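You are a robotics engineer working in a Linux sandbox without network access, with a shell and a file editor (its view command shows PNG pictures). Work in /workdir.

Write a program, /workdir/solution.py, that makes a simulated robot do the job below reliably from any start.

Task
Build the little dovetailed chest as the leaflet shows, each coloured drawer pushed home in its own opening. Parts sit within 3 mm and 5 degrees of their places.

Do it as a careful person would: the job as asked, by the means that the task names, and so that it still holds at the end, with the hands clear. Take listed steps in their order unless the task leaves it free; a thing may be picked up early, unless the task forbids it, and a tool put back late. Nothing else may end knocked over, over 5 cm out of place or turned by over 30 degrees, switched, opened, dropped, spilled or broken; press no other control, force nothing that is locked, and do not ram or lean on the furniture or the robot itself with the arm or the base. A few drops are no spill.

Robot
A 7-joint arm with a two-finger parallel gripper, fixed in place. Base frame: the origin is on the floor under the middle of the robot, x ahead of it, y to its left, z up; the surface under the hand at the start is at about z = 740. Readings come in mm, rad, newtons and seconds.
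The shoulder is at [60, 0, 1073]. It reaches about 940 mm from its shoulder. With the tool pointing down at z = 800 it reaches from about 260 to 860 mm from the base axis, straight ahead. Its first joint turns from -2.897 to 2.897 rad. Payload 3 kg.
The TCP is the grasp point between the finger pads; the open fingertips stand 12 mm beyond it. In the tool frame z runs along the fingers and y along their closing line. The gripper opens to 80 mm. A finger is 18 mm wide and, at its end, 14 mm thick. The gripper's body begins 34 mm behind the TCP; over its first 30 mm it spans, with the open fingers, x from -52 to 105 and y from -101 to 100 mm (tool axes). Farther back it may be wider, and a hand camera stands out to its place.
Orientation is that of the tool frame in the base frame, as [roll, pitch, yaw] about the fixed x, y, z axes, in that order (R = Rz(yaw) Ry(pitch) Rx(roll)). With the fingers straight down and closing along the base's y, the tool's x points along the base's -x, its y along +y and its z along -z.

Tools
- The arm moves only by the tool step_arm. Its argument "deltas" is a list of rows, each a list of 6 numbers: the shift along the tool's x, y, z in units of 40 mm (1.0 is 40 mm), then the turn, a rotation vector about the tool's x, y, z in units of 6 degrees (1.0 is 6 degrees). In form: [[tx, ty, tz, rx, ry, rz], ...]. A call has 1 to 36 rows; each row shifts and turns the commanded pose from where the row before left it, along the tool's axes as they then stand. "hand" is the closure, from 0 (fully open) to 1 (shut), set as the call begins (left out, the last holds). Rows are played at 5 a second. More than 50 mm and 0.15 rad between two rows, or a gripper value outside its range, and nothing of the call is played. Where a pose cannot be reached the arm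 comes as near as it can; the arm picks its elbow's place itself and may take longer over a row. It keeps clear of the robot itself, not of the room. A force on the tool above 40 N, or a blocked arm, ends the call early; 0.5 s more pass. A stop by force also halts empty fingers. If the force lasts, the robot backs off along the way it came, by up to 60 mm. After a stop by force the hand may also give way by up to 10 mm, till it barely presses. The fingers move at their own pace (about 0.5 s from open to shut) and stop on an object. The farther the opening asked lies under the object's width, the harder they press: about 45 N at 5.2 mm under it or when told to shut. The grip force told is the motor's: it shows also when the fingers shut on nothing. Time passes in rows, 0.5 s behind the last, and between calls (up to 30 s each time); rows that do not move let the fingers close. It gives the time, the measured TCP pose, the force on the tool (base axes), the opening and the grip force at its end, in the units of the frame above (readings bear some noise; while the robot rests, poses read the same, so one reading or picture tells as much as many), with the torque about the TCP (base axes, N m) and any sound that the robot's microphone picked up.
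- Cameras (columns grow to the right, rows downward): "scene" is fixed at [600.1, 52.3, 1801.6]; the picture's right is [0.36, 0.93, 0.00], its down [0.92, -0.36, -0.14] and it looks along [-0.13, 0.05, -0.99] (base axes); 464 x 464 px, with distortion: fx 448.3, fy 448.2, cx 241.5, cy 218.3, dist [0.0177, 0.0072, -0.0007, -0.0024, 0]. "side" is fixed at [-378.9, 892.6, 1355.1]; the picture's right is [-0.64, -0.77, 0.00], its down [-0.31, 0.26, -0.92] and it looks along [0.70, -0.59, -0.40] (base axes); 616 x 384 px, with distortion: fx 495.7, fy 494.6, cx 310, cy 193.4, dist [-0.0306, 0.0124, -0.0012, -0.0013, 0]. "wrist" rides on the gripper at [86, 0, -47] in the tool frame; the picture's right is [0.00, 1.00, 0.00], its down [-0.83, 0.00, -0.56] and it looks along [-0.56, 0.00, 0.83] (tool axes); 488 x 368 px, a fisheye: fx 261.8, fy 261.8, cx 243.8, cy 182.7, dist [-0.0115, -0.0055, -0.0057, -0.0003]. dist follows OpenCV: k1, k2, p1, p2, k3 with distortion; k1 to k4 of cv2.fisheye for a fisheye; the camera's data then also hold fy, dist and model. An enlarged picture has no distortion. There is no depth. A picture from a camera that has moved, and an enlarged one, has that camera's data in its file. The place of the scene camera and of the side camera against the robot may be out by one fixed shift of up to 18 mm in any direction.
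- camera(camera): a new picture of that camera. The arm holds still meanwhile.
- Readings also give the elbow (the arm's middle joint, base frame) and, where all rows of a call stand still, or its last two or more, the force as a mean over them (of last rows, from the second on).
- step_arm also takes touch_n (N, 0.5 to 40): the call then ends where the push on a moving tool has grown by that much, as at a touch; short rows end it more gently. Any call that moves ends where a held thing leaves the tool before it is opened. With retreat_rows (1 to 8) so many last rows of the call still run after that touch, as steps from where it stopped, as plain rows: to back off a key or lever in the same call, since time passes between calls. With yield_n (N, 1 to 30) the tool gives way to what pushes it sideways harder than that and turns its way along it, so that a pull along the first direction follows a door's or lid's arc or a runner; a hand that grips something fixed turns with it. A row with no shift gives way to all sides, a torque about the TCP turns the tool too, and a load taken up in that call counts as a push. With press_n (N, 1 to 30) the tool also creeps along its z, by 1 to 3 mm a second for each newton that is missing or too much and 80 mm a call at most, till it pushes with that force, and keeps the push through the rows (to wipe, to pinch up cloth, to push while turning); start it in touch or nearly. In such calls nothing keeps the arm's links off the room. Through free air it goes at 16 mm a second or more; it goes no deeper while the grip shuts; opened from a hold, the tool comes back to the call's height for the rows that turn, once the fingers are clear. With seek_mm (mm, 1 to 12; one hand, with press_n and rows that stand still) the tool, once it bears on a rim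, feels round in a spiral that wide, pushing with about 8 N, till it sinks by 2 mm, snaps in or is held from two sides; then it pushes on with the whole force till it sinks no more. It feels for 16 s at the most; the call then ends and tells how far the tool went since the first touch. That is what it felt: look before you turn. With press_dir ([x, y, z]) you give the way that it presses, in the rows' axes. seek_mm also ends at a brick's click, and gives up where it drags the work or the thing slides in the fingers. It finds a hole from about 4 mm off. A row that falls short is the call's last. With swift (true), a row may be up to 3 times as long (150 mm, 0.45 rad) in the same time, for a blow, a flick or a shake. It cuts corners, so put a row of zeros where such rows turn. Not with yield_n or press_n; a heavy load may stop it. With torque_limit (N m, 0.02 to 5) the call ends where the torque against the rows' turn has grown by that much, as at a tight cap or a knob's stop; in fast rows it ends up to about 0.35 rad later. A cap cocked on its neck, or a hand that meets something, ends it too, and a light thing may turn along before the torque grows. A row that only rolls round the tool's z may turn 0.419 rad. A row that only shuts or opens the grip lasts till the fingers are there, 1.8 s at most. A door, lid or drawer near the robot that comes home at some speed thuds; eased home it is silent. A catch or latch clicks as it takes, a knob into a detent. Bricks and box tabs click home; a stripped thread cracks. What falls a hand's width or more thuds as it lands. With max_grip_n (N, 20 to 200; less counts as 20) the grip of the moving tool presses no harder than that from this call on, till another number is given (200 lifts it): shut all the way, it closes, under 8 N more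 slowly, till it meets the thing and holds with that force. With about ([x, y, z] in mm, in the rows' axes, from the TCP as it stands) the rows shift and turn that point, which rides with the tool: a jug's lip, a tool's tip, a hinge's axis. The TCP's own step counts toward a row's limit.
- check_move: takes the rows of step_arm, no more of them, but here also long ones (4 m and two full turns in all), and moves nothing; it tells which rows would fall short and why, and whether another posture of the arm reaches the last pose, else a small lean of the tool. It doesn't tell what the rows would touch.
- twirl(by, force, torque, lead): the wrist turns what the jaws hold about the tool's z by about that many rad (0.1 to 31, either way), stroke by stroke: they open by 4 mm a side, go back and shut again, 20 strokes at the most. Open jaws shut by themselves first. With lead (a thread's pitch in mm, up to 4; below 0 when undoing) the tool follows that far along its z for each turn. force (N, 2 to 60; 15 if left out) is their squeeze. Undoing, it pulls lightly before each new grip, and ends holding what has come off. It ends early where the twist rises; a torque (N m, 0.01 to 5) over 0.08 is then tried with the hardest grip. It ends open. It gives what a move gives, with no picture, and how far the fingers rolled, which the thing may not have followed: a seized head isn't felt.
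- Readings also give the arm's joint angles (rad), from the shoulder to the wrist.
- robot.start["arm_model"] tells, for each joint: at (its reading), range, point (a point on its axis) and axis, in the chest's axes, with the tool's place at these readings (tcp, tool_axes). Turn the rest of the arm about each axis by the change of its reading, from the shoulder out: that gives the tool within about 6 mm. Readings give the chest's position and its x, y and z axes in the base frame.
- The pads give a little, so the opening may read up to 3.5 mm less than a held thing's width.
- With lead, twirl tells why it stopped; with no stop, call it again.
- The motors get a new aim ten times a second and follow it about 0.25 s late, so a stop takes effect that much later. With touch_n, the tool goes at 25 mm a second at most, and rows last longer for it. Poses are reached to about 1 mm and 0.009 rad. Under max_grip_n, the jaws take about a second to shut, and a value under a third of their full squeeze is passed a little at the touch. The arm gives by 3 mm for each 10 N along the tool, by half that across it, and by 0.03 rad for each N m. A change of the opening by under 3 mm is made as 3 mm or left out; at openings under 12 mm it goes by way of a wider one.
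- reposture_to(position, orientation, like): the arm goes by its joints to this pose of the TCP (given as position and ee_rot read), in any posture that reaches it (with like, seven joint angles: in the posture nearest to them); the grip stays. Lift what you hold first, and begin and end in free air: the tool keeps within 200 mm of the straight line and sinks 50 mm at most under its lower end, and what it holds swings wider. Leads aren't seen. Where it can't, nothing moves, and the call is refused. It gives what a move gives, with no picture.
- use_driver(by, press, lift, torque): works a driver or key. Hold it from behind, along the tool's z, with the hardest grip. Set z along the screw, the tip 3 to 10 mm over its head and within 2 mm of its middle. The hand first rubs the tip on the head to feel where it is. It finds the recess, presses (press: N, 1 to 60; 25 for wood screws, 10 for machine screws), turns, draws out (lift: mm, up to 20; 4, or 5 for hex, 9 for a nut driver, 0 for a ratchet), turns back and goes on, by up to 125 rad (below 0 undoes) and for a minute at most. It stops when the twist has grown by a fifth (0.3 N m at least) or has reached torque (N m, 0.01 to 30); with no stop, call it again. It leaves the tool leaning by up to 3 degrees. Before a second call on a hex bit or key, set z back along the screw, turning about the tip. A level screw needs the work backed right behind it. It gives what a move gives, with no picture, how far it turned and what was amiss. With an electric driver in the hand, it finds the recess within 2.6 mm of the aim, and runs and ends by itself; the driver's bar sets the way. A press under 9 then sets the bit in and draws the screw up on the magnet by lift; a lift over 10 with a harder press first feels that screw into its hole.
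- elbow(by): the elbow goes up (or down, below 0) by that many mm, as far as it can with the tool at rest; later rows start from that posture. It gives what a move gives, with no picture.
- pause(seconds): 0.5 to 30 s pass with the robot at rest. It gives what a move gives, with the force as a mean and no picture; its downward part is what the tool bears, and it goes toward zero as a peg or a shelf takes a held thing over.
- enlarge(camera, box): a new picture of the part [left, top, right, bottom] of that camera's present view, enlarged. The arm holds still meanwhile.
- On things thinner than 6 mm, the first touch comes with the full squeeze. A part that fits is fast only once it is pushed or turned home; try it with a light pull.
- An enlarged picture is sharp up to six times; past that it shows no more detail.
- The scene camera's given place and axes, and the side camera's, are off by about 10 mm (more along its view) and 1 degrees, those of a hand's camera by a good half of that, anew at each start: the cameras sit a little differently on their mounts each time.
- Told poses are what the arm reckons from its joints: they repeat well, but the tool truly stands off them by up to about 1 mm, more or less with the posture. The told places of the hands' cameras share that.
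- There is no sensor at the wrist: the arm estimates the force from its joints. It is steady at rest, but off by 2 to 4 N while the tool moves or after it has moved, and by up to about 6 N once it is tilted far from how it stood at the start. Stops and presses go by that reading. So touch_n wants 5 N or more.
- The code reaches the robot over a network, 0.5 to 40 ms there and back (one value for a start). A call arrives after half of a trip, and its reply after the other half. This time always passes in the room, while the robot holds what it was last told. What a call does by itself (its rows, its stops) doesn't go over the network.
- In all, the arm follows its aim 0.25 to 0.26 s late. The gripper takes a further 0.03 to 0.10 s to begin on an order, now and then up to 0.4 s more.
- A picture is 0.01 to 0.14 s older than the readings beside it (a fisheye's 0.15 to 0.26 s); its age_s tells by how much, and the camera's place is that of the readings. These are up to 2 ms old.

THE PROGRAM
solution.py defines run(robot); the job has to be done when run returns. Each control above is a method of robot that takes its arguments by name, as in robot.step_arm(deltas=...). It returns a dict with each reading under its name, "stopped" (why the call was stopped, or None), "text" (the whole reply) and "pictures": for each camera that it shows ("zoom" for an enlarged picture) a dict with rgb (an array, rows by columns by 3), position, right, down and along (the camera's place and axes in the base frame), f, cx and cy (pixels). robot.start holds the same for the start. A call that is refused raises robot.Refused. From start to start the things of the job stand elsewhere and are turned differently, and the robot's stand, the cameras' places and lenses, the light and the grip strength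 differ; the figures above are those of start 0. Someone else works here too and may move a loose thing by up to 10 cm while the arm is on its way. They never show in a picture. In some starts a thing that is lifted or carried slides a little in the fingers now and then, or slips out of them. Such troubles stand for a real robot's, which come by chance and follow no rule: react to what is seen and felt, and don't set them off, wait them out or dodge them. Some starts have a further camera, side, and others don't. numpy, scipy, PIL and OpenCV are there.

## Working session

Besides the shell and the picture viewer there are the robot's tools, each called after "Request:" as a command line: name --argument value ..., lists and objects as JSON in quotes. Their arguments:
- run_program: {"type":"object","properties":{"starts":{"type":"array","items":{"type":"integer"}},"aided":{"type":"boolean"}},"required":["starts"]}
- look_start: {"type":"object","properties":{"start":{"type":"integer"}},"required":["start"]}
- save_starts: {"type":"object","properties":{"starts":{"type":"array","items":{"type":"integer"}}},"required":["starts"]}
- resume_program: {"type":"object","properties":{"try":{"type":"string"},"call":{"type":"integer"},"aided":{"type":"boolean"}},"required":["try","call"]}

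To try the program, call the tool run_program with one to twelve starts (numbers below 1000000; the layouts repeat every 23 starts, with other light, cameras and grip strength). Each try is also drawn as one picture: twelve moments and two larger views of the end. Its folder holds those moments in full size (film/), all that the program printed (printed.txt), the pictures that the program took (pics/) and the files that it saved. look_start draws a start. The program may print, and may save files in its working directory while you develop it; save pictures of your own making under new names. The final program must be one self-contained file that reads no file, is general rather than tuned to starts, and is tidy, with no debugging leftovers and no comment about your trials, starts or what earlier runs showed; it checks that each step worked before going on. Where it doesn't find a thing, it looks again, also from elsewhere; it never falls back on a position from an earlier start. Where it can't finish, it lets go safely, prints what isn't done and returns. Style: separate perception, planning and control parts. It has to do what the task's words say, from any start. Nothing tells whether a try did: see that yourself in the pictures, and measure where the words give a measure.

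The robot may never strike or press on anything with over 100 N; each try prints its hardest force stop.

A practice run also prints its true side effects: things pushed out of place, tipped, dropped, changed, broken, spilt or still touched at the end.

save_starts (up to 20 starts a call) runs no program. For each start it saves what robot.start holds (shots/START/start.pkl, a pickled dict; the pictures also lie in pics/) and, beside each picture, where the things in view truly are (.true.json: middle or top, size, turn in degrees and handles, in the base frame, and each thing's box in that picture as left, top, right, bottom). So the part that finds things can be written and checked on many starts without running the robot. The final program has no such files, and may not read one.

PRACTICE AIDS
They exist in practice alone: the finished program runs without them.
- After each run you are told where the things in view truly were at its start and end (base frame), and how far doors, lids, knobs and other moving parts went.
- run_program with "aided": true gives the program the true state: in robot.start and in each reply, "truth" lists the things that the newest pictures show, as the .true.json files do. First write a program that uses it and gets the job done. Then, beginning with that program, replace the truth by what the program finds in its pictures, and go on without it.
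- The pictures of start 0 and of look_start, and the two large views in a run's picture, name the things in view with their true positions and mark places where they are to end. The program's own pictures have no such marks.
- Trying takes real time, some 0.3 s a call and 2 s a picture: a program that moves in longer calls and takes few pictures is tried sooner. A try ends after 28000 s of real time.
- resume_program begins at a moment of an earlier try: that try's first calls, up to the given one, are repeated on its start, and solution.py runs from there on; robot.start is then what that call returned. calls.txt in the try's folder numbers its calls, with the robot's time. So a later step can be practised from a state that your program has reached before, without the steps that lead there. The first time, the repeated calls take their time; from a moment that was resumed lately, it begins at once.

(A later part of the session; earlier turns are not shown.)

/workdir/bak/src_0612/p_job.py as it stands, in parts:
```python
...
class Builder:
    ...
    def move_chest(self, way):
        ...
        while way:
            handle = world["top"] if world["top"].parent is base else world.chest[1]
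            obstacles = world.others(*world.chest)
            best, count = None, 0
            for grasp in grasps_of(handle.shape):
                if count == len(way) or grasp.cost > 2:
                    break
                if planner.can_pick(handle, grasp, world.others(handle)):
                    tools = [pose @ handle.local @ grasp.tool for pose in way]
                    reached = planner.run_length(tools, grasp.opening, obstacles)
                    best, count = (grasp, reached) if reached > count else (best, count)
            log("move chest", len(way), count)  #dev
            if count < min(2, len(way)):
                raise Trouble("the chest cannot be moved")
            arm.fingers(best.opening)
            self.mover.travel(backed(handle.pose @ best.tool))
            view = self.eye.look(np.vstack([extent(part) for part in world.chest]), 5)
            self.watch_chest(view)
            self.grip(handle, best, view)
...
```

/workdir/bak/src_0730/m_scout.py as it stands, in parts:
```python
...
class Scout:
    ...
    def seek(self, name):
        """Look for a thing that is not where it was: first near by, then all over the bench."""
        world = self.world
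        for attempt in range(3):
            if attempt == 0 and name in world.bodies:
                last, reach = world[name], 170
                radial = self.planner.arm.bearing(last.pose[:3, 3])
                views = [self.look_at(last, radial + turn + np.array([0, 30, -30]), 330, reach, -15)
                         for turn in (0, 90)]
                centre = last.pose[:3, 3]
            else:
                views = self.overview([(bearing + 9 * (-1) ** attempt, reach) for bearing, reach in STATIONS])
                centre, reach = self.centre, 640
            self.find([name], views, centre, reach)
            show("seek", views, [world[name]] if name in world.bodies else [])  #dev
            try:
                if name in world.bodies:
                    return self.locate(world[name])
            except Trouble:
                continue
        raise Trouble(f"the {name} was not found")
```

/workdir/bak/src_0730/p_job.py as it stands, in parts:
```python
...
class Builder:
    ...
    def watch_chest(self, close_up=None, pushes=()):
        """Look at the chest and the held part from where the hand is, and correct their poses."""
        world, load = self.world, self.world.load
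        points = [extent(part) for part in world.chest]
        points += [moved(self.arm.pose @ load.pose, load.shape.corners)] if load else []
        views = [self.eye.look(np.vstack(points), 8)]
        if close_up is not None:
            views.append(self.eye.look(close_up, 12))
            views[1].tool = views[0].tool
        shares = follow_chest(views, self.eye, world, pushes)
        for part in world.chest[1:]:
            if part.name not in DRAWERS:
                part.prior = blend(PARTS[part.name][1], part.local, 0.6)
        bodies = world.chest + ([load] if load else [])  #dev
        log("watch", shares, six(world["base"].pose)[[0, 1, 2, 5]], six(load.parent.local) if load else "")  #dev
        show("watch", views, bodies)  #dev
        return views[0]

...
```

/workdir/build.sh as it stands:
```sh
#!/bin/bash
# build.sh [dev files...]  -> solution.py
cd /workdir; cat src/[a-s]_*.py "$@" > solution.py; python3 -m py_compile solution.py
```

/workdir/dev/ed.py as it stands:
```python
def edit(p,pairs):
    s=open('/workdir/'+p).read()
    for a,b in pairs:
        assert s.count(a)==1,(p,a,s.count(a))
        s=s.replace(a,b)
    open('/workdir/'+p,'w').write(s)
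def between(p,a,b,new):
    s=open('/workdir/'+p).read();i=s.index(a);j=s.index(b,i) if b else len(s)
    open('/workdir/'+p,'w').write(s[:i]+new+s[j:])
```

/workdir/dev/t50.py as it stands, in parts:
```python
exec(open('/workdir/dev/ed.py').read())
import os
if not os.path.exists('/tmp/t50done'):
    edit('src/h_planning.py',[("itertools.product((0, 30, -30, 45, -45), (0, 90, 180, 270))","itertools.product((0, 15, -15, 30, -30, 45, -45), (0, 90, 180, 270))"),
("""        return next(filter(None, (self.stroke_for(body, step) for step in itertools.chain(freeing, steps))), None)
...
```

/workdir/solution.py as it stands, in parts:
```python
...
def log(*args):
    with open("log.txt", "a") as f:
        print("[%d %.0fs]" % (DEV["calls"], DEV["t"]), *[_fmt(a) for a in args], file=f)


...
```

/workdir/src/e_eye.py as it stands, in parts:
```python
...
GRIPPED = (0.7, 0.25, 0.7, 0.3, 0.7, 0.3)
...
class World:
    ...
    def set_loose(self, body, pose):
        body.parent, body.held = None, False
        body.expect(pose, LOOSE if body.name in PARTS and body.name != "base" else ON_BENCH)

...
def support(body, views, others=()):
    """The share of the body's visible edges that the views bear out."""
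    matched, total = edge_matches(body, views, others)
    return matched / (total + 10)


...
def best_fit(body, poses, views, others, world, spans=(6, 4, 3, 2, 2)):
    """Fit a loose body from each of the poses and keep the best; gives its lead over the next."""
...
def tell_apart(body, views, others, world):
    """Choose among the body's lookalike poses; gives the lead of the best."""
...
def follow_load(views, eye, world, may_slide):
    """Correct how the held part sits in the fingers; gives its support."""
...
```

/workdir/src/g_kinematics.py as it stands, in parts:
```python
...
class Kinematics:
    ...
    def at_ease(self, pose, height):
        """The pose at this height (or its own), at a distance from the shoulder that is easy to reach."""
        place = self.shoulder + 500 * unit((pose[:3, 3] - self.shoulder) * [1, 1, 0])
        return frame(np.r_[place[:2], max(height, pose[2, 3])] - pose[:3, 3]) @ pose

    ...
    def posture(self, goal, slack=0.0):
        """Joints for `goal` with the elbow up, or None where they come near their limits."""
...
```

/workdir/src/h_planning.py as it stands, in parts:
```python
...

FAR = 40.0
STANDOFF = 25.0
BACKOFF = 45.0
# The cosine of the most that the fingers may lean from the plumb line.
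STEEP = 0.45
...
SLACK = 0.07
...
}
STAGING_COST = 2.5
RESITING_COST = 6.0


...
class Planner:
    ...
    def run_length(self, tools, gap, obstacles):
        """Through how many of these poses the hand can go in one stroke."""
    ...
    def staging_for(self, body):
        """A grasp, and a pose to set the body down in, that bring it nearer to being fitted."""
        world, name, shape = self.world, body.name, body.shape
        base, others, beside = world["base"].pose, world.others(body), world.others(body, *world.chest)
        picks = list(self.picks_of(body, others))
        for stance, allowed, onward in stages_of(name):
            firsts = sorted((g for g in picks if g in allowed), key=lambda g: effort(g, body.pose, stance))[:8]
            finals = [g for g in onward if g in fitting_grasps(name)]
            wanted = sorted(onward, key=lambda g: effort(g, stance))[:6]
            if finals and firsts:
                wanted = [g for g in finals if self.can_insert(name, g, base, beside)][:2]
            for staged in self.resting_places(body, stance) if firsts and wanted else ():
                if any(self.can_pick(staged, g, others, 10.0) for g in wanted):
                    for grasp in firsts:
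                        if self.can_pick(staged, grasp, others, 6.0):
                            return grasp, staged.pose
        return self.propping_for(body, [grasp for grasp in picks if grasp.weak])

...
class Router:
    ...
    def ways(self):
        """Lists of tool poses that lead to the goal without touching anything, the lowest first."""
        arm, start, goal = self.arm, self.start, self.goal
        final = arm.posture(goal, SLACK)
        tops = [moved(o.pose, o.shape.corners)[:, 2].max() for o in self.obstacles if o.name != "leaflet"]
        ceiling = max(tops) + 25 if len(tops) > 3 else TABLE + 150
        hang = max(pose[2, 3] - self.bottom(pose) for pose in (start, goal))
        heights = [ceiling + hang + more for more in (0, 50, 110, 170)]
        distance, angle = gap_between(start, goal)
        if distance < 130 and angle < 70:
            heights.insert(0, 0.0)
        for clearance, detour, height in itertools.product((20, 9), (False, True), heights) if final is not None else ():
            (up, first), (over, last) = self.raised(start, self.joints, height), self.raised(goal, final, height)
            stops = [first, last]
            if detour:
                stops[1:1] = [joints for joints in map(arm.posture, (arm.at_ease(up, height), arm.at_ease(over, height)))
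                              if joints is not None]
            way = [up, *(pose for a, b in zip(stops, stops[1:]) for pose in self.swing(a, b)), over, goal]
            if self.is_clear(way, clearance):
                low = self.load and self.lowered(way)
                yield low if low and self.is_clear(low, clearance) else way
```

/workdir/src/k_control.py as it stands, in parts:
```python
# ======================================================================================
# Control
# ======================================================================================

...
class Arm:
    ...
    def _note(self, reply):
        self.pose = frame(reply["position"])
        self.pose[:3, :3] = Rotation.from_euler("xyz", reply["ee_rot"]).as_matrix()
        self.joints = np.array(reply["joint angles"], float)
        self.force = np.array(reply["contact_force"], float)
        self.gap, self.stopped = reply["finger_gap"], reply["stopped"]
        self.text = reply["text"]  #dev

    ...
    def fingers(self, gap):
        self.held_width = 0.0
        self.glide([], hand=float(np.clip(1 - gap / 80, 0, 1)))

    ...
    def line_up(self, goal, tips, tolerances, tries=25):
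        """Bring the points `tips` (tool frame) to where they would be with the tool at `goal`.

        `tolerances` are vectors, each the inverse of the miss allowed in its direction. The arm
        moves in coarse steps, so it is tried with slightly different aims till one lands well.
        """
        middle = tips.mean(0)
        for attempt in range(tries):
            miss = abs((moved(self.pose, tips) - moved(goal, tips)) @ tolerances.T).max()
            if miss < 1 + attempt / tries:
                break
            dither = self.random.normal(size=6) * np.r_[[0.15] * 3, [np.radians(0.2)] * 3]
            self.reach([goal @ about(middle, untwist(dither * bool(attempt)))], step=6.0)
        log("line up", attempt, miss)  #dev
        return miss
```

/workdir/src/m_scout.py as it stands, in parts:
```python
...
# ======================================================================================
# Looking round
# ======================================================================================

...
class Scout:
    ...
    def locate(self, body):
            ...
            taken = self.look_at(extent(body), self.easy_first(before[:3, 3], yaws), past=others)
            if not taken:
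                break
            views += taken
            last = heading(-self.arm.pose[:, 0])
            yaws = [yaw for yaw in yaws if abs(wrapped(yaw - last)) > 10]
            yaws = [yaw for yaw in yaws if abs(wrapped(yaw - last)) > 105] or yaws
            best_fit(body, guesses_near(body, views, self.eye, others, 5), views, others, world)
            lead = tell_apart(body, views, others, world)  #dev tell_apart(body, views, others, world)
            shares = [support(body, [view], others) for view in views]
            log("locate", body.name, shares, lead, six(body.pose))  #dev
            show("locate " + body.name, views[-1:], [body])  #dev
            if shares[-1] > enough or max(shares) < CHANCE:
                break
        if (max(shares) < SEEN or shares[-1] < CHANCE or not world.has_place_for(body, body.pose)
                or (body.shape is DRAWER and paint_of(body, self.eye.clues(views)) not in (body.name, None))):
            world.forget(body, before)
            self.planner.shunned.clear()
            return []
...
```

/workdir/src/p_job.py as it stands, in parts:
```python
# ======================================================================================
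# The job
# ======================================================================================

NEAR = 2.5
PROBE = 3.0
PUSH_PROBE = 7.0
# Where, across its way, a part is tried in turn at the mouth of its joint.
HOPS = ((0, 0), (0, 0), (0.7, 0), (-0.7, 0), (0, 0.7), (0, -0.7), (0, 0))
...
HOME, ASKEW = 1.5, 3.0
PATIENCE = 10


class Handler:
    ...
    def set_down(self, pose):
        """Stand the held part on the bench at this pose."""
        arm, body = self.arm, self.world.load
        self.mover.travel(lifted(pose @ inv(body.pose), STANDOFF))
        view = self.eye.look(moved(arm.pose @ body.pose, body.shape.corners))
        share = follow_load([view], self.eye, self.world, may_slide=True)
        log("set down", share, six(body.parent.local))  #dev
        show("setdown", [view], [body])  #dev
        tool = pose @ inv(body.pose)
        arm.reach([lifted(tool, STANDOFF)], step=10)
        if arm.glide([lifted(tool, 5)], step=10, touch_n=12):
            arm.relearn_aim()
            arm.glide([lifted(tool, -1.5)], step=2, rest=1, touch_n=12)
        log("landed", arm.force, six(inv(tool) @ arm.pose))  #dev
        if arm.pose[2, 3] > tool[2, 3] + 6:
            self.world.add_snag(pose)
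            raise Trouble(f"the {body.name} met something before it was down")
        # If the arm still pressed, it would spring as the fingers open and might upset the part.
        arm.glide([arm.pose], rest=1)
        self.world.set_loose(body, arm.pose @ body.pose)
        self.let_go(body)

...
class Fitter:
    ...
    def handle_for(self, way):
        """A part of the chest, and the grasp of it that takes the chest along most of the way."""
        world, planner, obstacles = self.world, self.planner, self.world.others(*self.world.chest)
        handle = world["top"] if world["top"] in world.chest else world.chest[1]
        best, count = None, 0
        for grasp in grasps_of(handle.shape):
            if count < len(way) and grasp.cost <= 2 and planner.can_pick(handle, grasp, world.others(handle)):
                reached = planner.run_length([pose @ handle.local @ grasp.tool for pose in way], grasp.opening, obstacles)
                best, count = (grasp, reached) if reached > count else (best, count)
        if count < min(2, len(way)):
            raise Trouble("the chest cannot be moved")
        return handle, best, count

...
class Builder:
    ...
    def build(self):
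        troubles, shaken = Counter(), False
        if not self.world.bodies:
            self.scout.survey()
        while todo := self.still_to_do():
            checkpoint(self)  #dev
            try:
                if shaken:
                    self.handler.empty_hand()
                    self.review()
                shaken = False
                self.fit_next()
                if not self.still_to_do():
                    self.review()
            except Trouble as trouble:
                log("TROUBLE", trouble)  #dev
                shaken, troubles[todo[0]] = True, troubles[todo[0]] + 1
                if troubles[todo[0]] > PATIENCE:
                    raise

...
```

```bash
cd /workdir && cat src/e_eye.py
```

```text
# ======================================================================================
# Perception: the hand's camera, and what is known of the bench
# ======================================================================================

ON_BENCH = (30, 30, 1.0, 0.3, 0.3, 20)
LOOSE = (10, 10, 6, 12, 12, 12)
AT_REST = (0.6, 0.6, 0.3, 0.08, 0.08, 0.25)
PUSHED = (3, 3, 0.3, 0.08, 0.08, 2)
SEATED = (0.35, 0.25, 0.2, 0.1, 0.1, 0.25)
GRIPPED = (0.7, 0.25, 0.7, 0.3, 0.7, 0.3)
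SLID = (2, 0.25, 2, 0.3, 2, 0.3)
RIGID = (0.02,) * 6
# How freely a search varies each of a pose's shifts and turns.
ON_A_PLANE = np.array([1, 1, 0.3, 0.1, 0.1, 1])
ANY_WAY = np.array([1, 1, 0.5, 1, 1, 1])
# Shares of a thing's edges that a view has to bear out.
CHANCE, SEEN, WELL_SEEN = 0.35, 0.5, 0.78


class World:
    """The latest known pose of everything on the bench."""

    def __init__(self):
        self.bodies, self.racks, self.last_seen = {}, [], {name: [] for name in PARTS}

    def __getitem__(self, name):
        return self.bodies[name]

    @property
    def chest(self):
        """The base and all that sits in it."""
        base = self["base"]
        return [base] + [body for body in self.bodies.values() if body.parent is base]

    @property
    def load(self):
        """The part in the fingers, if any."""
        return next((body for body in self.bodies.values() if body.held), None)

    @property
    def loose(self):
        """The parts that wait on the bench."""
        return [body for body in self.others(self["base"]) if body.name in PARTS and body.parent is None]

    def others(self, *bodies):
        """All that stands on the bench besides these bodies."""
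        return [b for b in (*self.bodies.values(), *self.racks) if b not in bodies and not b.held]

    def has_place_for(self, body, pose):
        """Whether a part could lie so, without being deep in the bench, the leaflet or another part."""
        points = moved(pose, body.shape.face_points[::5])
        for other in self.others(body):
            depths = -other.shape.distance(moved(inv(other.pose), points))
            # The leaflet's drawings of the parts must not be taken for them.
            limit = -6.0 if other.name == "leaflet" else 1.5 if other.name in PARTS else np.inf
            if (depths > limit).mean() > 0.2:
                return False
        return lowest(body.shape, pose) > TABLE - 10

    def set_loose(self, body, pose):
        body.parent, body.held = None, False
        body.expect(pose, LOOSE if body.name in PARTS and body.name != "base" else ON_BENCH)

    def set_held(self, body, in_tool):
        body.parent, body.held = Node(np.eye(4), GRIPPED), True
        body.expect(in_tool, RIGID)

    def set_seated(self, body):
        body.parent, body.held = self["base"], False
        body.expect(PARTS[body.name][1], SEATED)

    def forget(self, body, pose):
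        """Note that the body is no longer where it was, and may be near this pose."""
        earlier = [place for place in self.last_seen[body.name] if np.linalg.norm(place - pose[:3, 3]) > 120]
        self.last_seen[body.name] = [pose[:3, 3], *earlier[:1]]
        del self.bodies[body.name]

    def add_rack(self, body):
        """Note the rails in which a thin part stands, if it is upright on its board."""
        if body.shape in RACKS and tilt_of(body.pose) < 10 and lowest(body.shape, body.pose) > TABLE + 6:
            pose = shift(*body.pose[:2, 3], TABLE + BOARD_THICKNESS) @ rz(heading(body.pose[:, 0]))
            self.racks.append(Body("rack", RACKS[body.shape], pose))

    def add_snag(self, pose):
        """Note a place on the bench where something unseen is in the way."""
        self.racks.append(Body("rack", SNAG, shift(*pose[:2, 3], TABLE)))


class Eye:
    """Takes enlarged pictures with the hand's camera."""

    def __init__(self, robot, arm):
        self.robot, self.arm, self.tint = robot, arm, None
        lens = robot.start["pictures"]["wrist"]
        self.focal, self.centre = lens["f"], np.array([lens["cx"], lens["cy"]])
        self.size = np.array(lens["rgb"].shape[1::-1])
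        camera = frame(lens["position"])
        axes = np.array([lens["right"], lens["down"], lens["along"]]).T
        camera[:3, :3] = Rotation.from_matrix(axes).as_matrix()
        self.mount = Node(inv(arm.pose) @ camera, (5, 5, 5, 0.7, 0.7, 0.7))

    def look(self, points, margin=8.0):
        """A view that holds these points, with `margin` mm round them."""
        seen = moved(inv(self.arm.pose @ self.mount.local), points)
        depth = np.maximum(seen[:, 2:], 30)
        low = np.clip((seen[:, :2] - margin) / depth, -1.1, 1.0).min(0)
        high = np.clip((seen[:, :2] + margin) / depth, -1.0, 1.1).max(0)
        return self.window((low + high) / 2, max((high - low).max() / 2, 0.16))

    def window(self, middle, half):
        """A view of a square of directions, given as tangents from the camera's axis."""
        corners = middle + half * np.array([[-1, -1], [1, -1], [-1, 1], [1, 1]])
        radii = np.linalg.norm(corners, axis=1, keepdims=True) + 1e-9
        u, v = (self.centre + self.focal * corners * np.arctan(radii) / radii).T
        box = np.array([[max(u[0], u[2]), max(v[0], v[1])], [min(u[1], u[3]), min(v[2], v[3])]])
        box = np.clip(box, [[0, 0], [60, 60]], [self.size - 60, self.size])
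        self.arm.steady()
        reply = self.robot.enlarge(camera="wrist", box=[int(round(x)) for x in box.ravel()])
        return View(reply["pictures"]["zoom"], self.arm.pose, round(self.arm.gap), self.mount)

    def clues(self, views, covered=()):
        clues = [Clues(view, self.tint) for view in views]
        for clue in clues:
            clue.cover(covered)
        return clues


def edge_matches(body, views, others=()):
    """The amount of the body's visible edges that the views bear out, and the whole amount."""
    matched = total = 0.0
    for view in views:
        chosen = view.edges_in_sight(body, others)
        if len(chosen):
            edges = view.measure(body, chosen, 3)
            close = np.exp(-(edges.offsets / np.hypot(1.0, 0.25 * edges.scale)) ** 2)
            weight = edges.lit * body.shape.edge_weight[chosen] / (1 + (2 * edges.unsure / edges.scale) ** 2)
            matched += (weight * np.sqrt(edges.strength) * close).sum()
            total += weight.sum()
    return matched, total


def support(body, views, others=()):
    """The share of the body's visible edges that the views bear out."""
    matched, total = edge_matches(body, views, others)
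    return matched / (total + 10)


def evidence(body, views, others=()):
    """How much more of the body's edges the views bear out than chance would."""
    matched, total = edge_matches(body, views, others)
    return matched - CHANCE * total


def grip_evidence(load, view, others):
    """As `evidence`, but short edges, which tell most of a slide, count nearly as long ones do."""
    chosen = view.edges_in_sight(load, others)
    if not len(chosen):
        return 0.0
    edges, lines = view.measure(load, chosen, 4), load.shape.edge_line[chosen]
    close = np.exp(-(edges.offsets / np.hypot(1.0, 1.5 * edges.unsure)) ** 2)
    weight = edges.lit * load.shape.edge_weight[chosen] / np.maximum(np.bincount(lines)[lines], 4) ** 0.75
    return weight @ (np.sqrt(edges.strength) * close - CHANCE) / 4 ** 0.25


def is_gone(body, views, others):
    """Whether the views show enough of the body's place to tell that it is not there."""
    matched, total = edge_matches(body, views, others)
    log("  gone?", body.name, matched / (total + 1), total)  #dev
    return total > 40 and matched < CHANCE * total


def paint_of(drawer, clues):
    """The colour of the drawer's front, or None if no colour stands out."""
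    scores = {name: likeness(Body(name, DRAWER, drawer.pose), drawer.pose[None], clues, 1.0)[0] for name in DRAWERS}
    log("  paint", list(scores.values()))  #dev
    best = max(scores, key=scores.get)
    return best if scores[best] > 1.3 * min(scores.values()) else None


def best_fit(body, poses, views, others, world, spans=(6, 4, 3, 2, 2)):
    """Fit a loose body from each of the poses and keep the best; gives its lead over the next."""
    results = []
    for pose in poses:
        world.set_loose(body, pose)
        for view in views:
            view.tool.local = view.tool.prior
        fit_edges(views, [body], others, spans)
        results.append((evidence(body, views, others), body.local, [view.tool.local for view in views]))
    results.sort(key=lambda result: -result[0])
    world.set_loose(body, results[0][1])
    for view, tool in zip(views, results[0][2]):
        view.tool.local = tool
    return results[0][0] - results[min(1, len(results) - 1)][0]


def tell_apart(body, views, others, world):
    """Choose among the body's lookalike poses; gives the lead of the best."""
    lead = np.inf
    for _ in range(2 if len(body.shape.lookalikes) > 1 else 0):
        poses = [body.pose @ turn for turn in body.shape.lookalikes]
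        lead = best_fit(body, poses, views, others, world, (4, 3, 2))
    return lead


def nearer_than(body, view, others):
    """The other parts that may stand between the camera and the body."""
    eye = view.camera[:3, 3]
    limit = np.linalg.norm(view.pose_of(body)[:3, 3] - eye)
    return [other for other in others if other.name in PARTS and other.name != "base"
            and np.linalg.norm(view.pose_of(other)[:3, 3] - eye) < limit]


def climb_near(body, pose, clues, tolerance, freedom):
    """The poses near this one at which the body best matches the clues."""
    seeds = jittered(pose[None], tolerance * freedom, 12, np.random.default_rng(1))
    return list(climb(body, seeds, clues, tolerance, freedom, 6)[0][:3])


def guesses_near(body, views, eye, others, tolerance):
    """The body's expected pose and those near it at which it best matches the views."""
    clues = [eye.clues([view], nearer_than(body, view, others))[0] for view in views]
    freedom = ON_A_PLANE if body.name == "base" else ANY_WAY
    return [body.pose, *climb_near(body, body.pose, clues, tolerance, freedom)]


def carcase_of(world):
    """The chest without its drawers, as one body."""
    names = tuple(sorted(part.name for part in world.chest if part.name not in DRAWERS))
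    return Body("base", carcase_shape(names), world["base"].pose)


def follow_chest(views, eye, world, pushes=()):
    """Correct the poses of the chest's parts by new views; gives their support.

    The chest is taken to have stayed where it was unless another pose fits clearly better.
    `pushes` are poses to which it may have been pushed.
    """
    base, chest, held = world["base"], world.chest, [world.load] if world.load else []
    others, nodes = world.others(*chest) + held, [*(view.tool for view in views), *chest]

    def restore(state):
        for node, local in zip(nodes, state):
            node.local = local

    def attempt(state, pose, spread):
        restore(state)
        base.expect(pose, spread)
        fit_edges(views, chest, others)
        matched, total = np.sum([edge_matches(part, views, chest + others) for part in chest], axis=0)
        return matched / (total + 10), [node.local for node in nodes]

    share, state = attempt([node.local for node in nodes], blend(on_bench(BASE, base.pose), base.pose, 0.7), AT_REST)
    guesses = list(pushes)
    if share < WELL_SEEN:
        found = climb_near(carcase_of(world), base.pose, eye.clues(views, held), 7, ON_A_PLANE)
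        guesses += [base.pose, *(on_bench(BASE, pose) for pose in found)]
    best = max((attempt(state, guess, PUSHED) for guess in guesses), key=lambda result: result[0], default=(0,))
    if best[0] > share + 0.06:
        log("follow chest", share, best[0])  #dev
        share, state = best
    restore(state)
    base.expect(base.local, AT_REST)
    return share


def follow_load(views, eye, world, may_slide):
    """Correct how the held part sits in the fingers; gives its support."""
    load, others = world.load, world.others()
    grip, start = load.parent, load.parent.local

    def attempt(guess, spread):
        grip.expect(guess, spread)
        fit_edges(views, [load], others)
        distance, angle = gap_between(start, grip.local)
        return np.mean([grip_evidence(load, view, others) for view in views]) - 0.03 * (distance + angle), grip.local

    guesses = likely_grips(load, eye.clues(views[-1:])[0]) if may_slide else []
    stayed = max((attempt(start @ shift(0, 0, z), GRIPPED) for z in (0, -0.7, 0.7)), key=lambda result: result[0])
    slid = max((attempt(guess, SLID) for guess in guesses), key=lambda result: result[0], default=stayed)
    follow_load.lead = slid[0] - stayed[0]  #dev
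    grip.expect(slid[1] if slid[0] > stayed[0] + 1.0 else stayed[1], GRIPPED)
    return support(load, views, others)


def calibrate(eye, world, views, far_views):
    """Find how the camera sits on the hand from views of the base from several sides."""
    base = world["base"]
    guess, found = base.pose, []
    for view in views:
        world.set_loose(base, guess)
        base.expect(guesses_near(base, [view], eye, (), 9)[1], LOOSE)
        fit_edges([view], [base], (), (8, 6, 4, 3, 2, 2))
        log("calib view", support(base, [view]), base.pose[:3, 3])  #dev
        if support(base, [view]) > 0.4:
            found.append((view, base.pose))
    world.set_loose(base, on_bench(BASE, guess))
    if len(found) < 3:
        return False
    for view, pose in found:
        view.tool.local = base.pose @ inv(pose) @ view.tool.local
    views = [view for view, _ in found]
    fit_edges(views, [base], (), (3,) * 6, [eye.mount])
    lead = tell_apart(base, views, (), world)
    world.set_loose(base, on_bench(BASE, base.pose))
    fit_edges(views + far_views, [base], (), (3, 2, 2, 2), [eye.mount])
    log("calibrated", support(base, views), lead, six(inv(eye.mount.prior) @ eye.mount.local), six(base.pose))  #dev
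    return support(base, views) > 0.5


def lowest(volume, pose):
    return moved(pose, volume.corners)[:, 2].min()


def on_bench(shape, pose):
    """The pose levelled and set down on the bench's top."""
    pose = levelled(pose)
    return shift(0, 0, TABLE - lowest(shape, pose)) @ pose


def settled(shape, pose):
    """The pose laid squarely on the bench or on a board, if it all but lies so."""
    for height in (0.0, BOARD_THICKNESS):
        square = shift(0, 0, height) @ on_bench(shape, pose)
        if abs(moved(square - pose, shape.corners)).max() < 1.8:
            return square
    return pose
```

```bash
cd /workdir && cat src/d_search.py
```

```text
# ======================================================================================
# Perception: searching pictures for a shape
# ======================================================================================

# Warmth, redness (both against the bench's wood) and log brightness: means, then spreads.
COLOURS = {
    "bench": ((0.0, 0.0, 5.05), (0.05, 0.018, 0.35)),
    LIGHT: ((-0.11, 0.04, 5.1), (0.09, 0.035, 0.4)),
    "shade": ((0.0, 0.07, 4.6), (0.08, 0.025, 0.3)),
    DARK: ((0.03, 0.15, 4.4), (0.11, 0.04, 0.45)),
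    GREY: ((-0.53, 0.0, 4.9), (0.08, 0.03, 0.35)),
    PAPER: ((-0.40, 0.02, 5.4), (0.12, 0.03, 0.15)),
    "red": ((0.35, 0.63, 4.6), (0.25, 0.18, 0.5)),
    "yellow": ((0.40, -0.30, 4.9), (0.35, 0.10, 0.5)),
    "blue": ((-0.88, 0.04, 4.7), (0.17, 0.06, 0.5)),
    "green": ((-0.37, -0.44, 4.7), (0.15, 0.12, 0.5)),
}


def tones(image):
    red, green, blue = np.moveaxis(np.log(image + 8), -1, 0)
    return np.stack([red - blue, red - green - 0.74 * (green - blue), (red + green + blue) / 3], -1)


def bench_tint(views):
    """Warmth and redness of the bench, the warmest large area in the views."""
    found = np.vstack([tones(view.image[::4, ::4]).reshape(-1, 3)[:, :2] for view in views])
    yellowness = found[:, 0] - found[:, 1]
    tint = np.median(found[yellowness > np.percentile(yellowness, 70)], 0)
    for _ in range(5):
        tint = np.median(found[np.linalg.norm((found - tint) * [1, 2], axis=1) < 0.08], 0)
    return np.r_[tint, 0].astype(np.float32)


@lru_cache(maxsize=4000)
def outlook(shape, eye, most):
    """What of the shape is seen from `eye`: its edges, the air past their ends, and its faces."""
    eye = np.array(eye)
    edges = shape.open_edges(eye, shape.edge_weight > 0.3)
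    onward = np.vstack([shape.edge_directions[edges], -shape.edge_directions[edges]])
    past = np.tile(shape.edge_points[edges], (2, 1)) + 18 * onward
    free = np.flatnonzero((shape.distance(past) > 8) & ~shape.hides(past, eye))
    edges, free = spaced(edges, most), spaced(free, most // 4)
    facing = (unit(eye - shape.face_points) * shape.face_normals).sum(1) > 0.2
    facing &= ~shape.hides(shape.face_points, eye, 0.1)
    faces = {m: shape.face_points[spaced(np.flatnonzero(facing & (shape.face_material == m)), most // 4)]
             for m in set(shape.face_material[facing]) - {ROUND}}
    marks = shape.apparent_edges(edges, eye)[0]
    return [(marks, shape.edge_directions[edges]), (past[free], onward[free])], faces


class Clues:
    """Maps of a view's edges and colours, from fine to coarse."""

    def __init__(self, view, tint):
        self.view = view
        across, down = (cv2.Sobel(view.image, -1, *d, scale=1 / 8) for d in ((1, 0), (0, 1)))
        # Doubling the gradient's angle makes both polarities of an edge count alike.
        field = np.dstack([(across ** 2 - down ** 2).sum(2), 2 * (across * down).sum(2)])
        contrast = np.sqrt(np.linalg.norm(field, axis=2)) / (view.image.mean(2) + 60)
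        self.field = unit(field) * np.clip((contrast - 0.012) / 0.035, 0, 1)[..., None]
        seen = tones(view.image) - tint
        odds = {name: (1 + (((seen - mean) / spread) ** 2).sum(2) / 10) ** -6.5 / np.prod(spread) ** 0.5
                for name, (mean, spread) in COLOURS.items()}
        total = sum(odds.values()) + 0.1
        self.colours = {name: (chance / total).astype(np.float32) for name, chance in odds.items()}
        # Pale wood that faces the light is burnt out, and its colour is lost.
        burnt = (view.image[..., 0] > 243) & (view.image[..., 1] > 225) & (view.image[..., 2] > 140)
        self.colours[LIGHT] = np.maximum(self.colours[LIGHT] + self.colours["shade"], np.float32(0.8) * burnt)
        self.colours[PLY] = self.colours[LIGHT] + 0.7 * self.colours["bench"]
        self.colours[DARK] += 0.4 * self.colours["shade"]
        self.cover(())

    def cover(self, bodies):
        """Leave out what the fingers and these bodies fill."""
        view = self.view
        self.open = np.ones(view.image.shape[:2], np.float32)
        volumes = [(view.fingers, view.tool.local)] + [(b.shape, view.pose_of(b)) for b in bodies]
        for volume, pose in volumes:
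            for solid in volume.solids:
                points = moved(inv(view.camera) @ pose, solid.wire(20))
                pixels = view.pixels(points[points[:, 2] > 10]).astype(np.int32)
                if len(pixels):
                    cv2.fillConvexPoly(self.open, cv2.convexHull(pixels), 0)
        self.open = cv2.erode(self.open, np.ones((3, 3), np.uint8))
        self.levels = {}

    def level(self, key, level):
        if (key, level) not in self.levels:
            if level:
                maps = cv2.pyrDown(self.level(key, level - 1))
                if key == "edges":
                    maps[..., :2] /= np.maximum(np.linalg.norm(maps[..., :2], axis=2), 0.6)[..., None]
            else:
                maps = self.field if key == "edges" else self.colours[key]
                maps = np.dstack([maps, np.ones_like(self.open)]) * self.open[..., None]
            self.levels[key, level] = maps.astype(np.float32)
        return self.levels[key, level]

    def project(self, relative, points):
        """Pixel columns and rows of the points, for each pose (in the camera's frame)."""
        homogeneous = np.c_[points, np.ones(len(points))].astype(np.float32).T
        x, y, z = (relative[:, row].astype(np.float32) @ homogeneous for row in range(3))
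        scale = np.float32(self.view.focal) / np.maximum(z, 1)
        return x * scale + np.float32(self.view.centre[0]), y * scale + np.float32(self.view.centre[1])

    def sample(self, key, level, u, v):
        return cv2.remap(self.level(key, level), u / 2 ** level, v / 2 ** level, cv2.INTER_LINEAR)

    def line_matches(self, relative, points, directions, level):
        """For each pose and point: how well an edge runs there in that direction, and if it is seen."""
        u, v = self.project(relative, points)
        du, dv = np.subtract(self.project(relative, points + directions), (u, v))
        found = self.sample("edges", level, u, v)
        match = found[..., 0] * (dv * dv - du * du) - 2 * found[..., 1] * du * dv
        return match / (du * du + dv * dv + 1e-6), found[..., 2]

    def tally(self, body, poses, tolerance, most):
        """For each pose: matched and seen shares of the edges, of the air past them, of each material."""
        view = self.view
        relative = (inv(view.camera) @ poses)[:, :3].astype(np.float32)
        materials = sorted(set(body.shape.face_material) - {ROUND})
        sums = np.zeros((len(poses), 2 + len(materials), 2))
        depth = np.maximum(relative[:, 2, 3], 1)
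        outside = abs(view.pixels(relative[:, :, 3]) - view.size / 2) - view.size / 2
        near = np.flatnonzero(outside.max(1) < 0.7 * body.shape.radius * view.focal / depth)
        if not len(near):
            return sums
        distance = np.median(np.maximum(depth[near], 60))
        level = int(np.clip(np.round(np.log2(tolerance * view.focal / distance / 1.4)), 0, 5))
        # Poses that are seen from much the same side share one outlook.
        cell = 0.25 * 1.3 ** np.round(np.log(distance) / np.log(1.3))
        eyes = -np.einsum("nij,ni->nj", relative[near, :, :3], relative[near, :, 3])
        cells = np.round(eyes / cell).astype(int)
        codes = cells @ [1, 1000, 1000000]
        for code in np.unique(codes):
            group = near[codes == code]
            lines, faces = outlook(body.shape, tuple(cells[np.argmax(codes == code)] * cell), most)
            for row, (points, directions) in enumerate(lines):
                if len(points):
                    sums[group, row] = np.mean(self.line_matches(relative[group], points, directions, level), 2).T
            for material, points in faces.items():
                key = body.name if material == PAINT else material
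                found = self.sample(key, level, *self.project(relative[group], points))
                sums[group, 2 + materials.index(material)] = found.mean(1)
        return sums


def likeness(body, poses, clues, tolerance, most=160):
    """How well the body would match the pictures at each pose, from 0 to about 1."""
    batches = np.array_split(poses, 1 + len(poses) // 100000)
    sums = sum(np.concatenate([clue.tally(body, batch, tolerance, most) for batch in batches])
               for clue in clues)
    shares = np.maximum(sums[..., 0], 0) / (sums[..., 1] + 0.15)
    edges = np.maximum(shares[:, 0] - 0.6 * shares[:, 1], 0)
    return edges * (shares[:, 2:] + 0.1).prod(1) ** (0.7 / (shares.shape[1] - 2))


def jittered(poses, spread, count, random):
    """`count` poses round each given one (itself the first), spread in the parent's axes."""
    noise = random.normal(size=(len(poses), count, 6)) * np.r_[spread[:3], np.radians(spread[3:])]
    noise[:, 0] = 0
    turns = Rotation.from_rotvec(noise[..., 3:].reshape(-1, 3)).as_matrix()
    result = np.repeat(poses, count, axis=0)
    result[:, :3, :3] = turns @ result[:, :3, :3]
    result[:, :3, 3] += noise[..., :3].reshape(-1, 3)
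    return result


def distinct(poses, scores, shape, count, apart):
    """The best poses, no two of them nearer than `apart` at every corner."""
    order = np.argsort(-scores)[:40 * count]
    probes = np.c_[np.diag(shape.high), np.ones(3)].T
    marks = (poses[order] @ probes)[:, :3]
    alive, chosen = np.ones(len(order), bool), []
    while alive.any() and len(chosen) < count:
        best = np.argmax(alive)
        chosen.append(order[best])
        for symmetry in shape.symmetries:
            twin = (poses[order[best]] @ symmetry @ probes)[:3]
            alive &= np.linalg.norm(marks - twin, axis=1).max(1) > apart
    return poses[chosen], scores[chosen]


def climb(body, seeds, clues, tolerance, freedom, rounds=5):
    """Improve the seeds by ever smaller random steps; gives the best few and their likeness."""
    random = np.random.default_rng(0)
    reach = np.r_[1, 1, 1, [np.degrees(1 / body.shape.radius)] * 3] * freedom
    for _ in range(rounds):
        count = int(np.clip(2400 // len(seeds), 40, 400))
        poses = jittered(seeds, 0.6 * tolerance * reach, count, random).reshape(-1, count, 4, 4)
        scores = likeness(body, poses.reshape(-1, 4, 4), clues, tolerance).reshape(-1, count)
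        poses = poses[np.arange(len(poses)), scores.argmax(1)]
        seeds, scores = distinct(poses, scores.max(1), body.shape, max(4, len(seeds) // 2), tolerance)
        tolerance *= 0.72
    return seeds, scores


def attitudes(shape, leaning):
    """The ways in which the shape may rest, flat or also leaning, without those that look alike."""
    turns = list(shape.stances)
    if leaning:
        turns += [turn for angle in range(0, 360, 18) for turn in (rx(angle), ry(angle), ry(90) @ rz(angle))]
    kept, lookalikes = [], shape.lookalikes if leaning or shape is SIDE else [np.eye(4)]
    for turn in turns:
        twins = [other @ a @ b for other in kept for a in shape.symmetries for b in lookalikes]
        if all(turn[2] @ twin[2] < 0.99 for twin in twins):
            kept.append(turn)
    return kept


def sweep(body, clues, centre, reach, stances, floors):
    """Search within `reach` of `centre` for the body, in one of these stances on one of these floors."""
    shape = body.shape
    step = max(6.0, shape.radius / 14)
    axis = np.arange(-reach, reach + 1, step)
    spots = np.stack(np.meshgrid(axis, axis), -1).reshape(-1, 2)
    spots = spots[np.linalg.norm(spots, axis=1) <= reach] + centre[:2]
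    key = body.name if body.name in DRAWERS else min(set(shape.face_material), key=lambda m: m != DARK)
    seeds = []
    for stance, floor in itertools.product(stances, floors):
        places = np.c_[spots, np.full(len(spots), floor - moved(stance, shape.corners)[:, 2].min())]
        places = places[colour_near(clues, key, places, 0.8 * shape.radius)]
        halved = any(np.allclose(rz(180) @ stance, stance @ s, atol=1e-6) for s in shape.symmetries)
        yaws = np.arange(0, 180 if halved else 360, np.degrees(1.5 * step / shape.radius))
        poses = np.repeat(np.float32([rz(yaw) @ stance for yaw in yaws]), len(places), axis=0)
        poses[:, :3, 3] = np.tile(places, (len(yaws), 1))
        if len(poses):
            seeds.append(distinct(poses, likeness(body, poses, clues, step, 56), shape, 60, 2 * step))
    if not seeds:
        return [], []
    seeds, _ = distinct(*map(np.concatenate, zip(*seeds)), shape, 60 + 4 * len(seeds), 2 * step)
    tilt = 1.5 if shape in (DRAWER, SHELF) or len(stances) > 1 else 0.4 * (body.name in PARTS)
    return climb(body, seeds.astype(float), clues, step, np.array([1, 1, 0.5 * (tilt > 0), tilt, tilt, 1]))


def colour_near(clues, key, places, radius):
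    """Which places have a patch of this colour within `radius`, in some view."""
    near = np.zeros(len(places), bool)
    for clue in clues:
        points = moved(inv(clue.view.camera), places)
        width = int(np.clip(radius * clue.view.focal / np.median(points[:, 2]) / 2, 1, 100))
        patches = cv2.dilate(clue.level(key, 1)[..., 0], np.ones((2 * width + 1,) * 2, np.uint8))
        u, v = np.round(clue.view.pixels(points) / 2).astype(int).T
        inside = (u >= 0) & (v >= 0) & (u < patches.shape[1]) & (v < patches.shape[0])
        near[inside] |= patches[v[inside], u[inside]] > 0.45
    return near


def likely_grips(load, clue, count=8):
    """Ways in which the held part may have sunk and turned in the fingers, the likeliest first."""
    view, shape = clue.view, load.shape
    down = unit(-UP @ view.tool.local[:3, :3] * [1, 0, 1])
    across = np.cross(down, [0, 1, 0])
    fine = np.array([frame(sink * down + aside * across) @ ry(turn)
                     for sink in (-1, 0, 1) for aside in (-2, -1, 0, 1, 2) for turn in (-1, 0, 1)])
    poses, scores = [], []
    for sink, turn in itertools.product(range(0, 25, 3), range(-27, 28, 3)):
        poses.append(frame(sink * down) @ fine @ ry(turn) @ load.pose)
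        relative = inv(view.mount.local) @ poses[-1]
        eye = inv(relative[len(fine) // 2])[:3, 3]
        chosen = shape.open_edges(eye, shape.few_per_edge)
        marks = shape.apparent_edges(chosen, eye)[0]
        match, seen = clue.line_matches(relative, marks, shape.edge_directions[chosen], 2)
        scores.append((match - 0.35 * seen) @ shape.edge_weight[chosen])
    return distinct(np.concatenate(poses), np.concatenate(scores), shape, count, 2.0)[0] @ inv(load.local)
```

```bash
cd /workdir && cat > dev/e1.py <<'E'
exec(open('/workdir/dev/ed.py').read())
edit('src/e_eye.py',[
('''keep the best; gives its lead over the next."""''','''keep the best."""'''),
('''    results.sort(key=lambda result: -result[0])
    world.set_loose(body, results[0][1])
    for view, tool in zip(views, results[0][2]):
        view.tool.local = tool
    return results[0][0] - results[min(1, len(results) - 1)][0]
''','''    _, pose, tools = max(results, key=lambda result: result[0])
    world.set_loose(body, pose)
    for view, tool in zip(views, tools):
        view.tool.local = tool
'''),
('''    """Choose among the body's lookalike poses; gives the lead of the best."""
    lead = np.inf
''','''    """Choose among the body's lookalike poses."""
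'''),
('''        lead = best_fit(body, poses, views, others, world, (4, 3, 2))
    return lead
''','''        best_fit(body, poses, views, others, world, (4, 3, 2))
'''),
('    lead = tell_apart(base, views, (), world)\n','    tell_apart(base, views, (), world)\n'),
('support(base, views), lead, six','support(base, views), six'),
('''    """Correct how the held part sits in the fingers; gives its support."""''','''    """Correct how the held part sits in the fingers."""'''),
('''    follow_load.lead = slid[0] - stayed[0]  #dev
''',''),
('''stayed[1], GRIPPED)
    return support(load, views, others)
''','''stayed[1], GRIPPED)
'''),
('''ON_BENCH = (30''','''# How far a picture may correct a pose, in its three shifts (mm) and turns (degrees).
ON_BENCH = (30'''),
])
edit('src/m_scout.py',[
('lead = tell_apart(body, views, others, world)  #dev tell_apart(body, views, others, world)','tell_apart(body, views, others, world)'),
('shares, lead, six','shares, six'),
('# Looking round\n','# Control: looking round\n'),
])
edit('src/k_control.py',[
('''        log("line up", attempt, miss)  #dev
        return miss
''','''        log("line up", attempt, miss)  #dev
'''),
('''        self.force = np.array(reply["contact_force"], float)
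''','''        self.force = np.array(reply["contact_force"], float)  #dev
'''),
('# Control\n','# Control: the arm and the fingers\n'),
])
edit('src/p_job.py',[
('''        share = follow_load([view], self.eye, self.world, may_slide=True)
        log("set down", share, six''','''        follow_load([view], self.eye, self.world, may_slide=True)
        log("set down", six'''),
('# The job\n','# Control: handling the parts, and the job itself\n'),
('''NEAR = 2.5
PROBE = 3.0
PUSH_PROBE = 7.0
''','''# How far before its joint a part is lined up, and how far in it is first tried, downwards and inwards.
NEAR, PROBE, PUSH_PROBE = 2.5, 3.0, 7.0
'''),
('PATIENCE = 10\n','''# How often a step is begun afresh before the job is given up.
PATIENCE = 10
'''),
])
edit('src/h_planning.py',[
('''FAR = 40.0
STANDOFF = 25.0
BACKOFF = 45.0
''','''# Gaps wider than this all count alike.
FAR = 40.0
# How far before its goal a carried part halts, and the empty hand.
STANDOFF, BACKOFF = 25.0, 45.0
'''),
('''STAGING_COST = 2.5
RESITING_COST = 6.0
''','''# What it costs to set a part down for a new grasp, and to move the chest once more.
STAGING_COST, RESITING_COST = 2.5, 6.0
'''),
])
E
python3 dev/e1.py
cat > final.sh <<'E'
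#!/bin/bash
cd /workdir; cat src/[a-s]_*.py | grep -v '#dev' > solution.py; python3 -m py_compile solution.py; wc -l solution.py
E
chmod +x final.sh; ./final.sh
cat > dev/unused.py <<'E'
import ast,re,collections,builtins
s=open('/workdir/solution.py').read();t=ast.parse(s)
words=collections.Counter(re.findall(r'[A-Za-z_]\w*',s))
loads=collections.Counter(n.id for n in ast.walk(t) if isinstance(n,ast.Name) and isinstance(n.ctx,ast.Load))
attrs=collections.Counter(n.attr for n in ast.walk(t) if isinstance(n,ast.Attribute) and isinstance(n.ctx,ast.Load))
defined=set(dir(builtins))
for n in ast.walk(t):
    if isinstance(n,(ast.FunctionDef,ast.ClassDef)):
        defined.add(n.name)
        if not loads[n.name] and not attrs[n.name] and not n.name.startswith('__'): print('unused def',n.name)
    if isinstance(n,ast.Attribute) and isinstance(n.ctx,ast.Store) and not attrs[n.attr]: print('unused attr',n.attr)
    if isinstance(n,ast.Name) and isinstance(n.ctx,ast.Store):
        defined.add(n.id)
        if not loads[n.id] and n.id!='_': print('unused name',n.id)
    if isinstance(n,ast.arg): defined.add(n.arg)
    if isinstance(n,ast.alias): defined.add(n.asname or n.name)
    if isinstance(n,ast.ExceptHandler): defined.add(n.name)
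    if isinstance(n,ast.FunctionDef):
        l={m.id for m in ast.walk(n) if isinstance(m,ast.Name) and isinstance(m.ctx,ast.Load)}
        st={m.id for m in ast.walk(n) if isinstance(m,ast.Name) and isinstance(m.ctx,ast.Store)}|{a.arg for a in n.args.args}|{m.name for m in ast.walk(n) if isinstance(m,ast.ExceptHandler) and m.name}
        if st-l-{'_'}: print('unused local',n.name,st-l-{'_'})
print('undefined',set(loads)-defined)
print('long',[(i+1,len(l)) for i,l in enumerate(s.splitlines()) if len(l)>120])
E
python3 dev/unused.py
```

```text
2820 solution.py
unused def run
unused local set_loose {'self'}
unused local set_held {'self'}
unused local staging_for {'shape'}
unused local build {'trouble'}
unused name lit
unused name TOOL_SPREAD
undefined set()
long [(1930, 121), (1934, 121), (2704, 122)]
```

```bash
cd /workdir && cat > dev/e2.py <<'E'
exec(open('/workdir/dev/ed.py').read())
edit('src/h_planning.py',[
('world, name, shape = self.world, body.name, body.shape','world, name = self.world, body.name'),
('''        final = arm.posture(goal, SLACK)
''','''        final = arm.posture(goal, SLACK)
        if final is None:
            return
'''),
('itertools.product((20, 9), (False, True), heights) if final is not None else ():','itertools.product((20, 9), (False, True), heights):'),
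('''                stops[1:1] = [joints for joints in map(arm.posture, (arm.at_ease(up, height), arm.at_ease(over, height)))
                              if joints is not None]
''','''                easy = [arm.posture(arm.at_ease(pose, height)) for pose in (up, over)]
                stops[1:1] = [joints for joints in easy if joints is not None]
'''),
])
edit('src/p_job.py',[
('''                reached = planner.run_length([pose @ handle.local @ grasp.tool for pose in way], grasp.opening, obstacles)
''','''                tools = [pose @ handle.local @ grasp.tool for pose in way]
                reached = planner.run_length(tools, grasp.opening, obstacles)
'''),
('''            except Trouble as trouble:
                log("TROUBLE", trouble)  #dev''','''            except Trouble:
                log("TROUBLE", __import__("sys").exc_info()[1])  #dev'''),
])
E
python3 dev/e2.py; ./final.sh; python3 dev/unused.py; ./build.sh dev/debug.py
```

```text
2823 solution.py
unused def run
unused local set_loose {'self'}
unused local set_held {'self'}
unused name lit
unused name TOOL_SPREAD
undefined set()
long []
```

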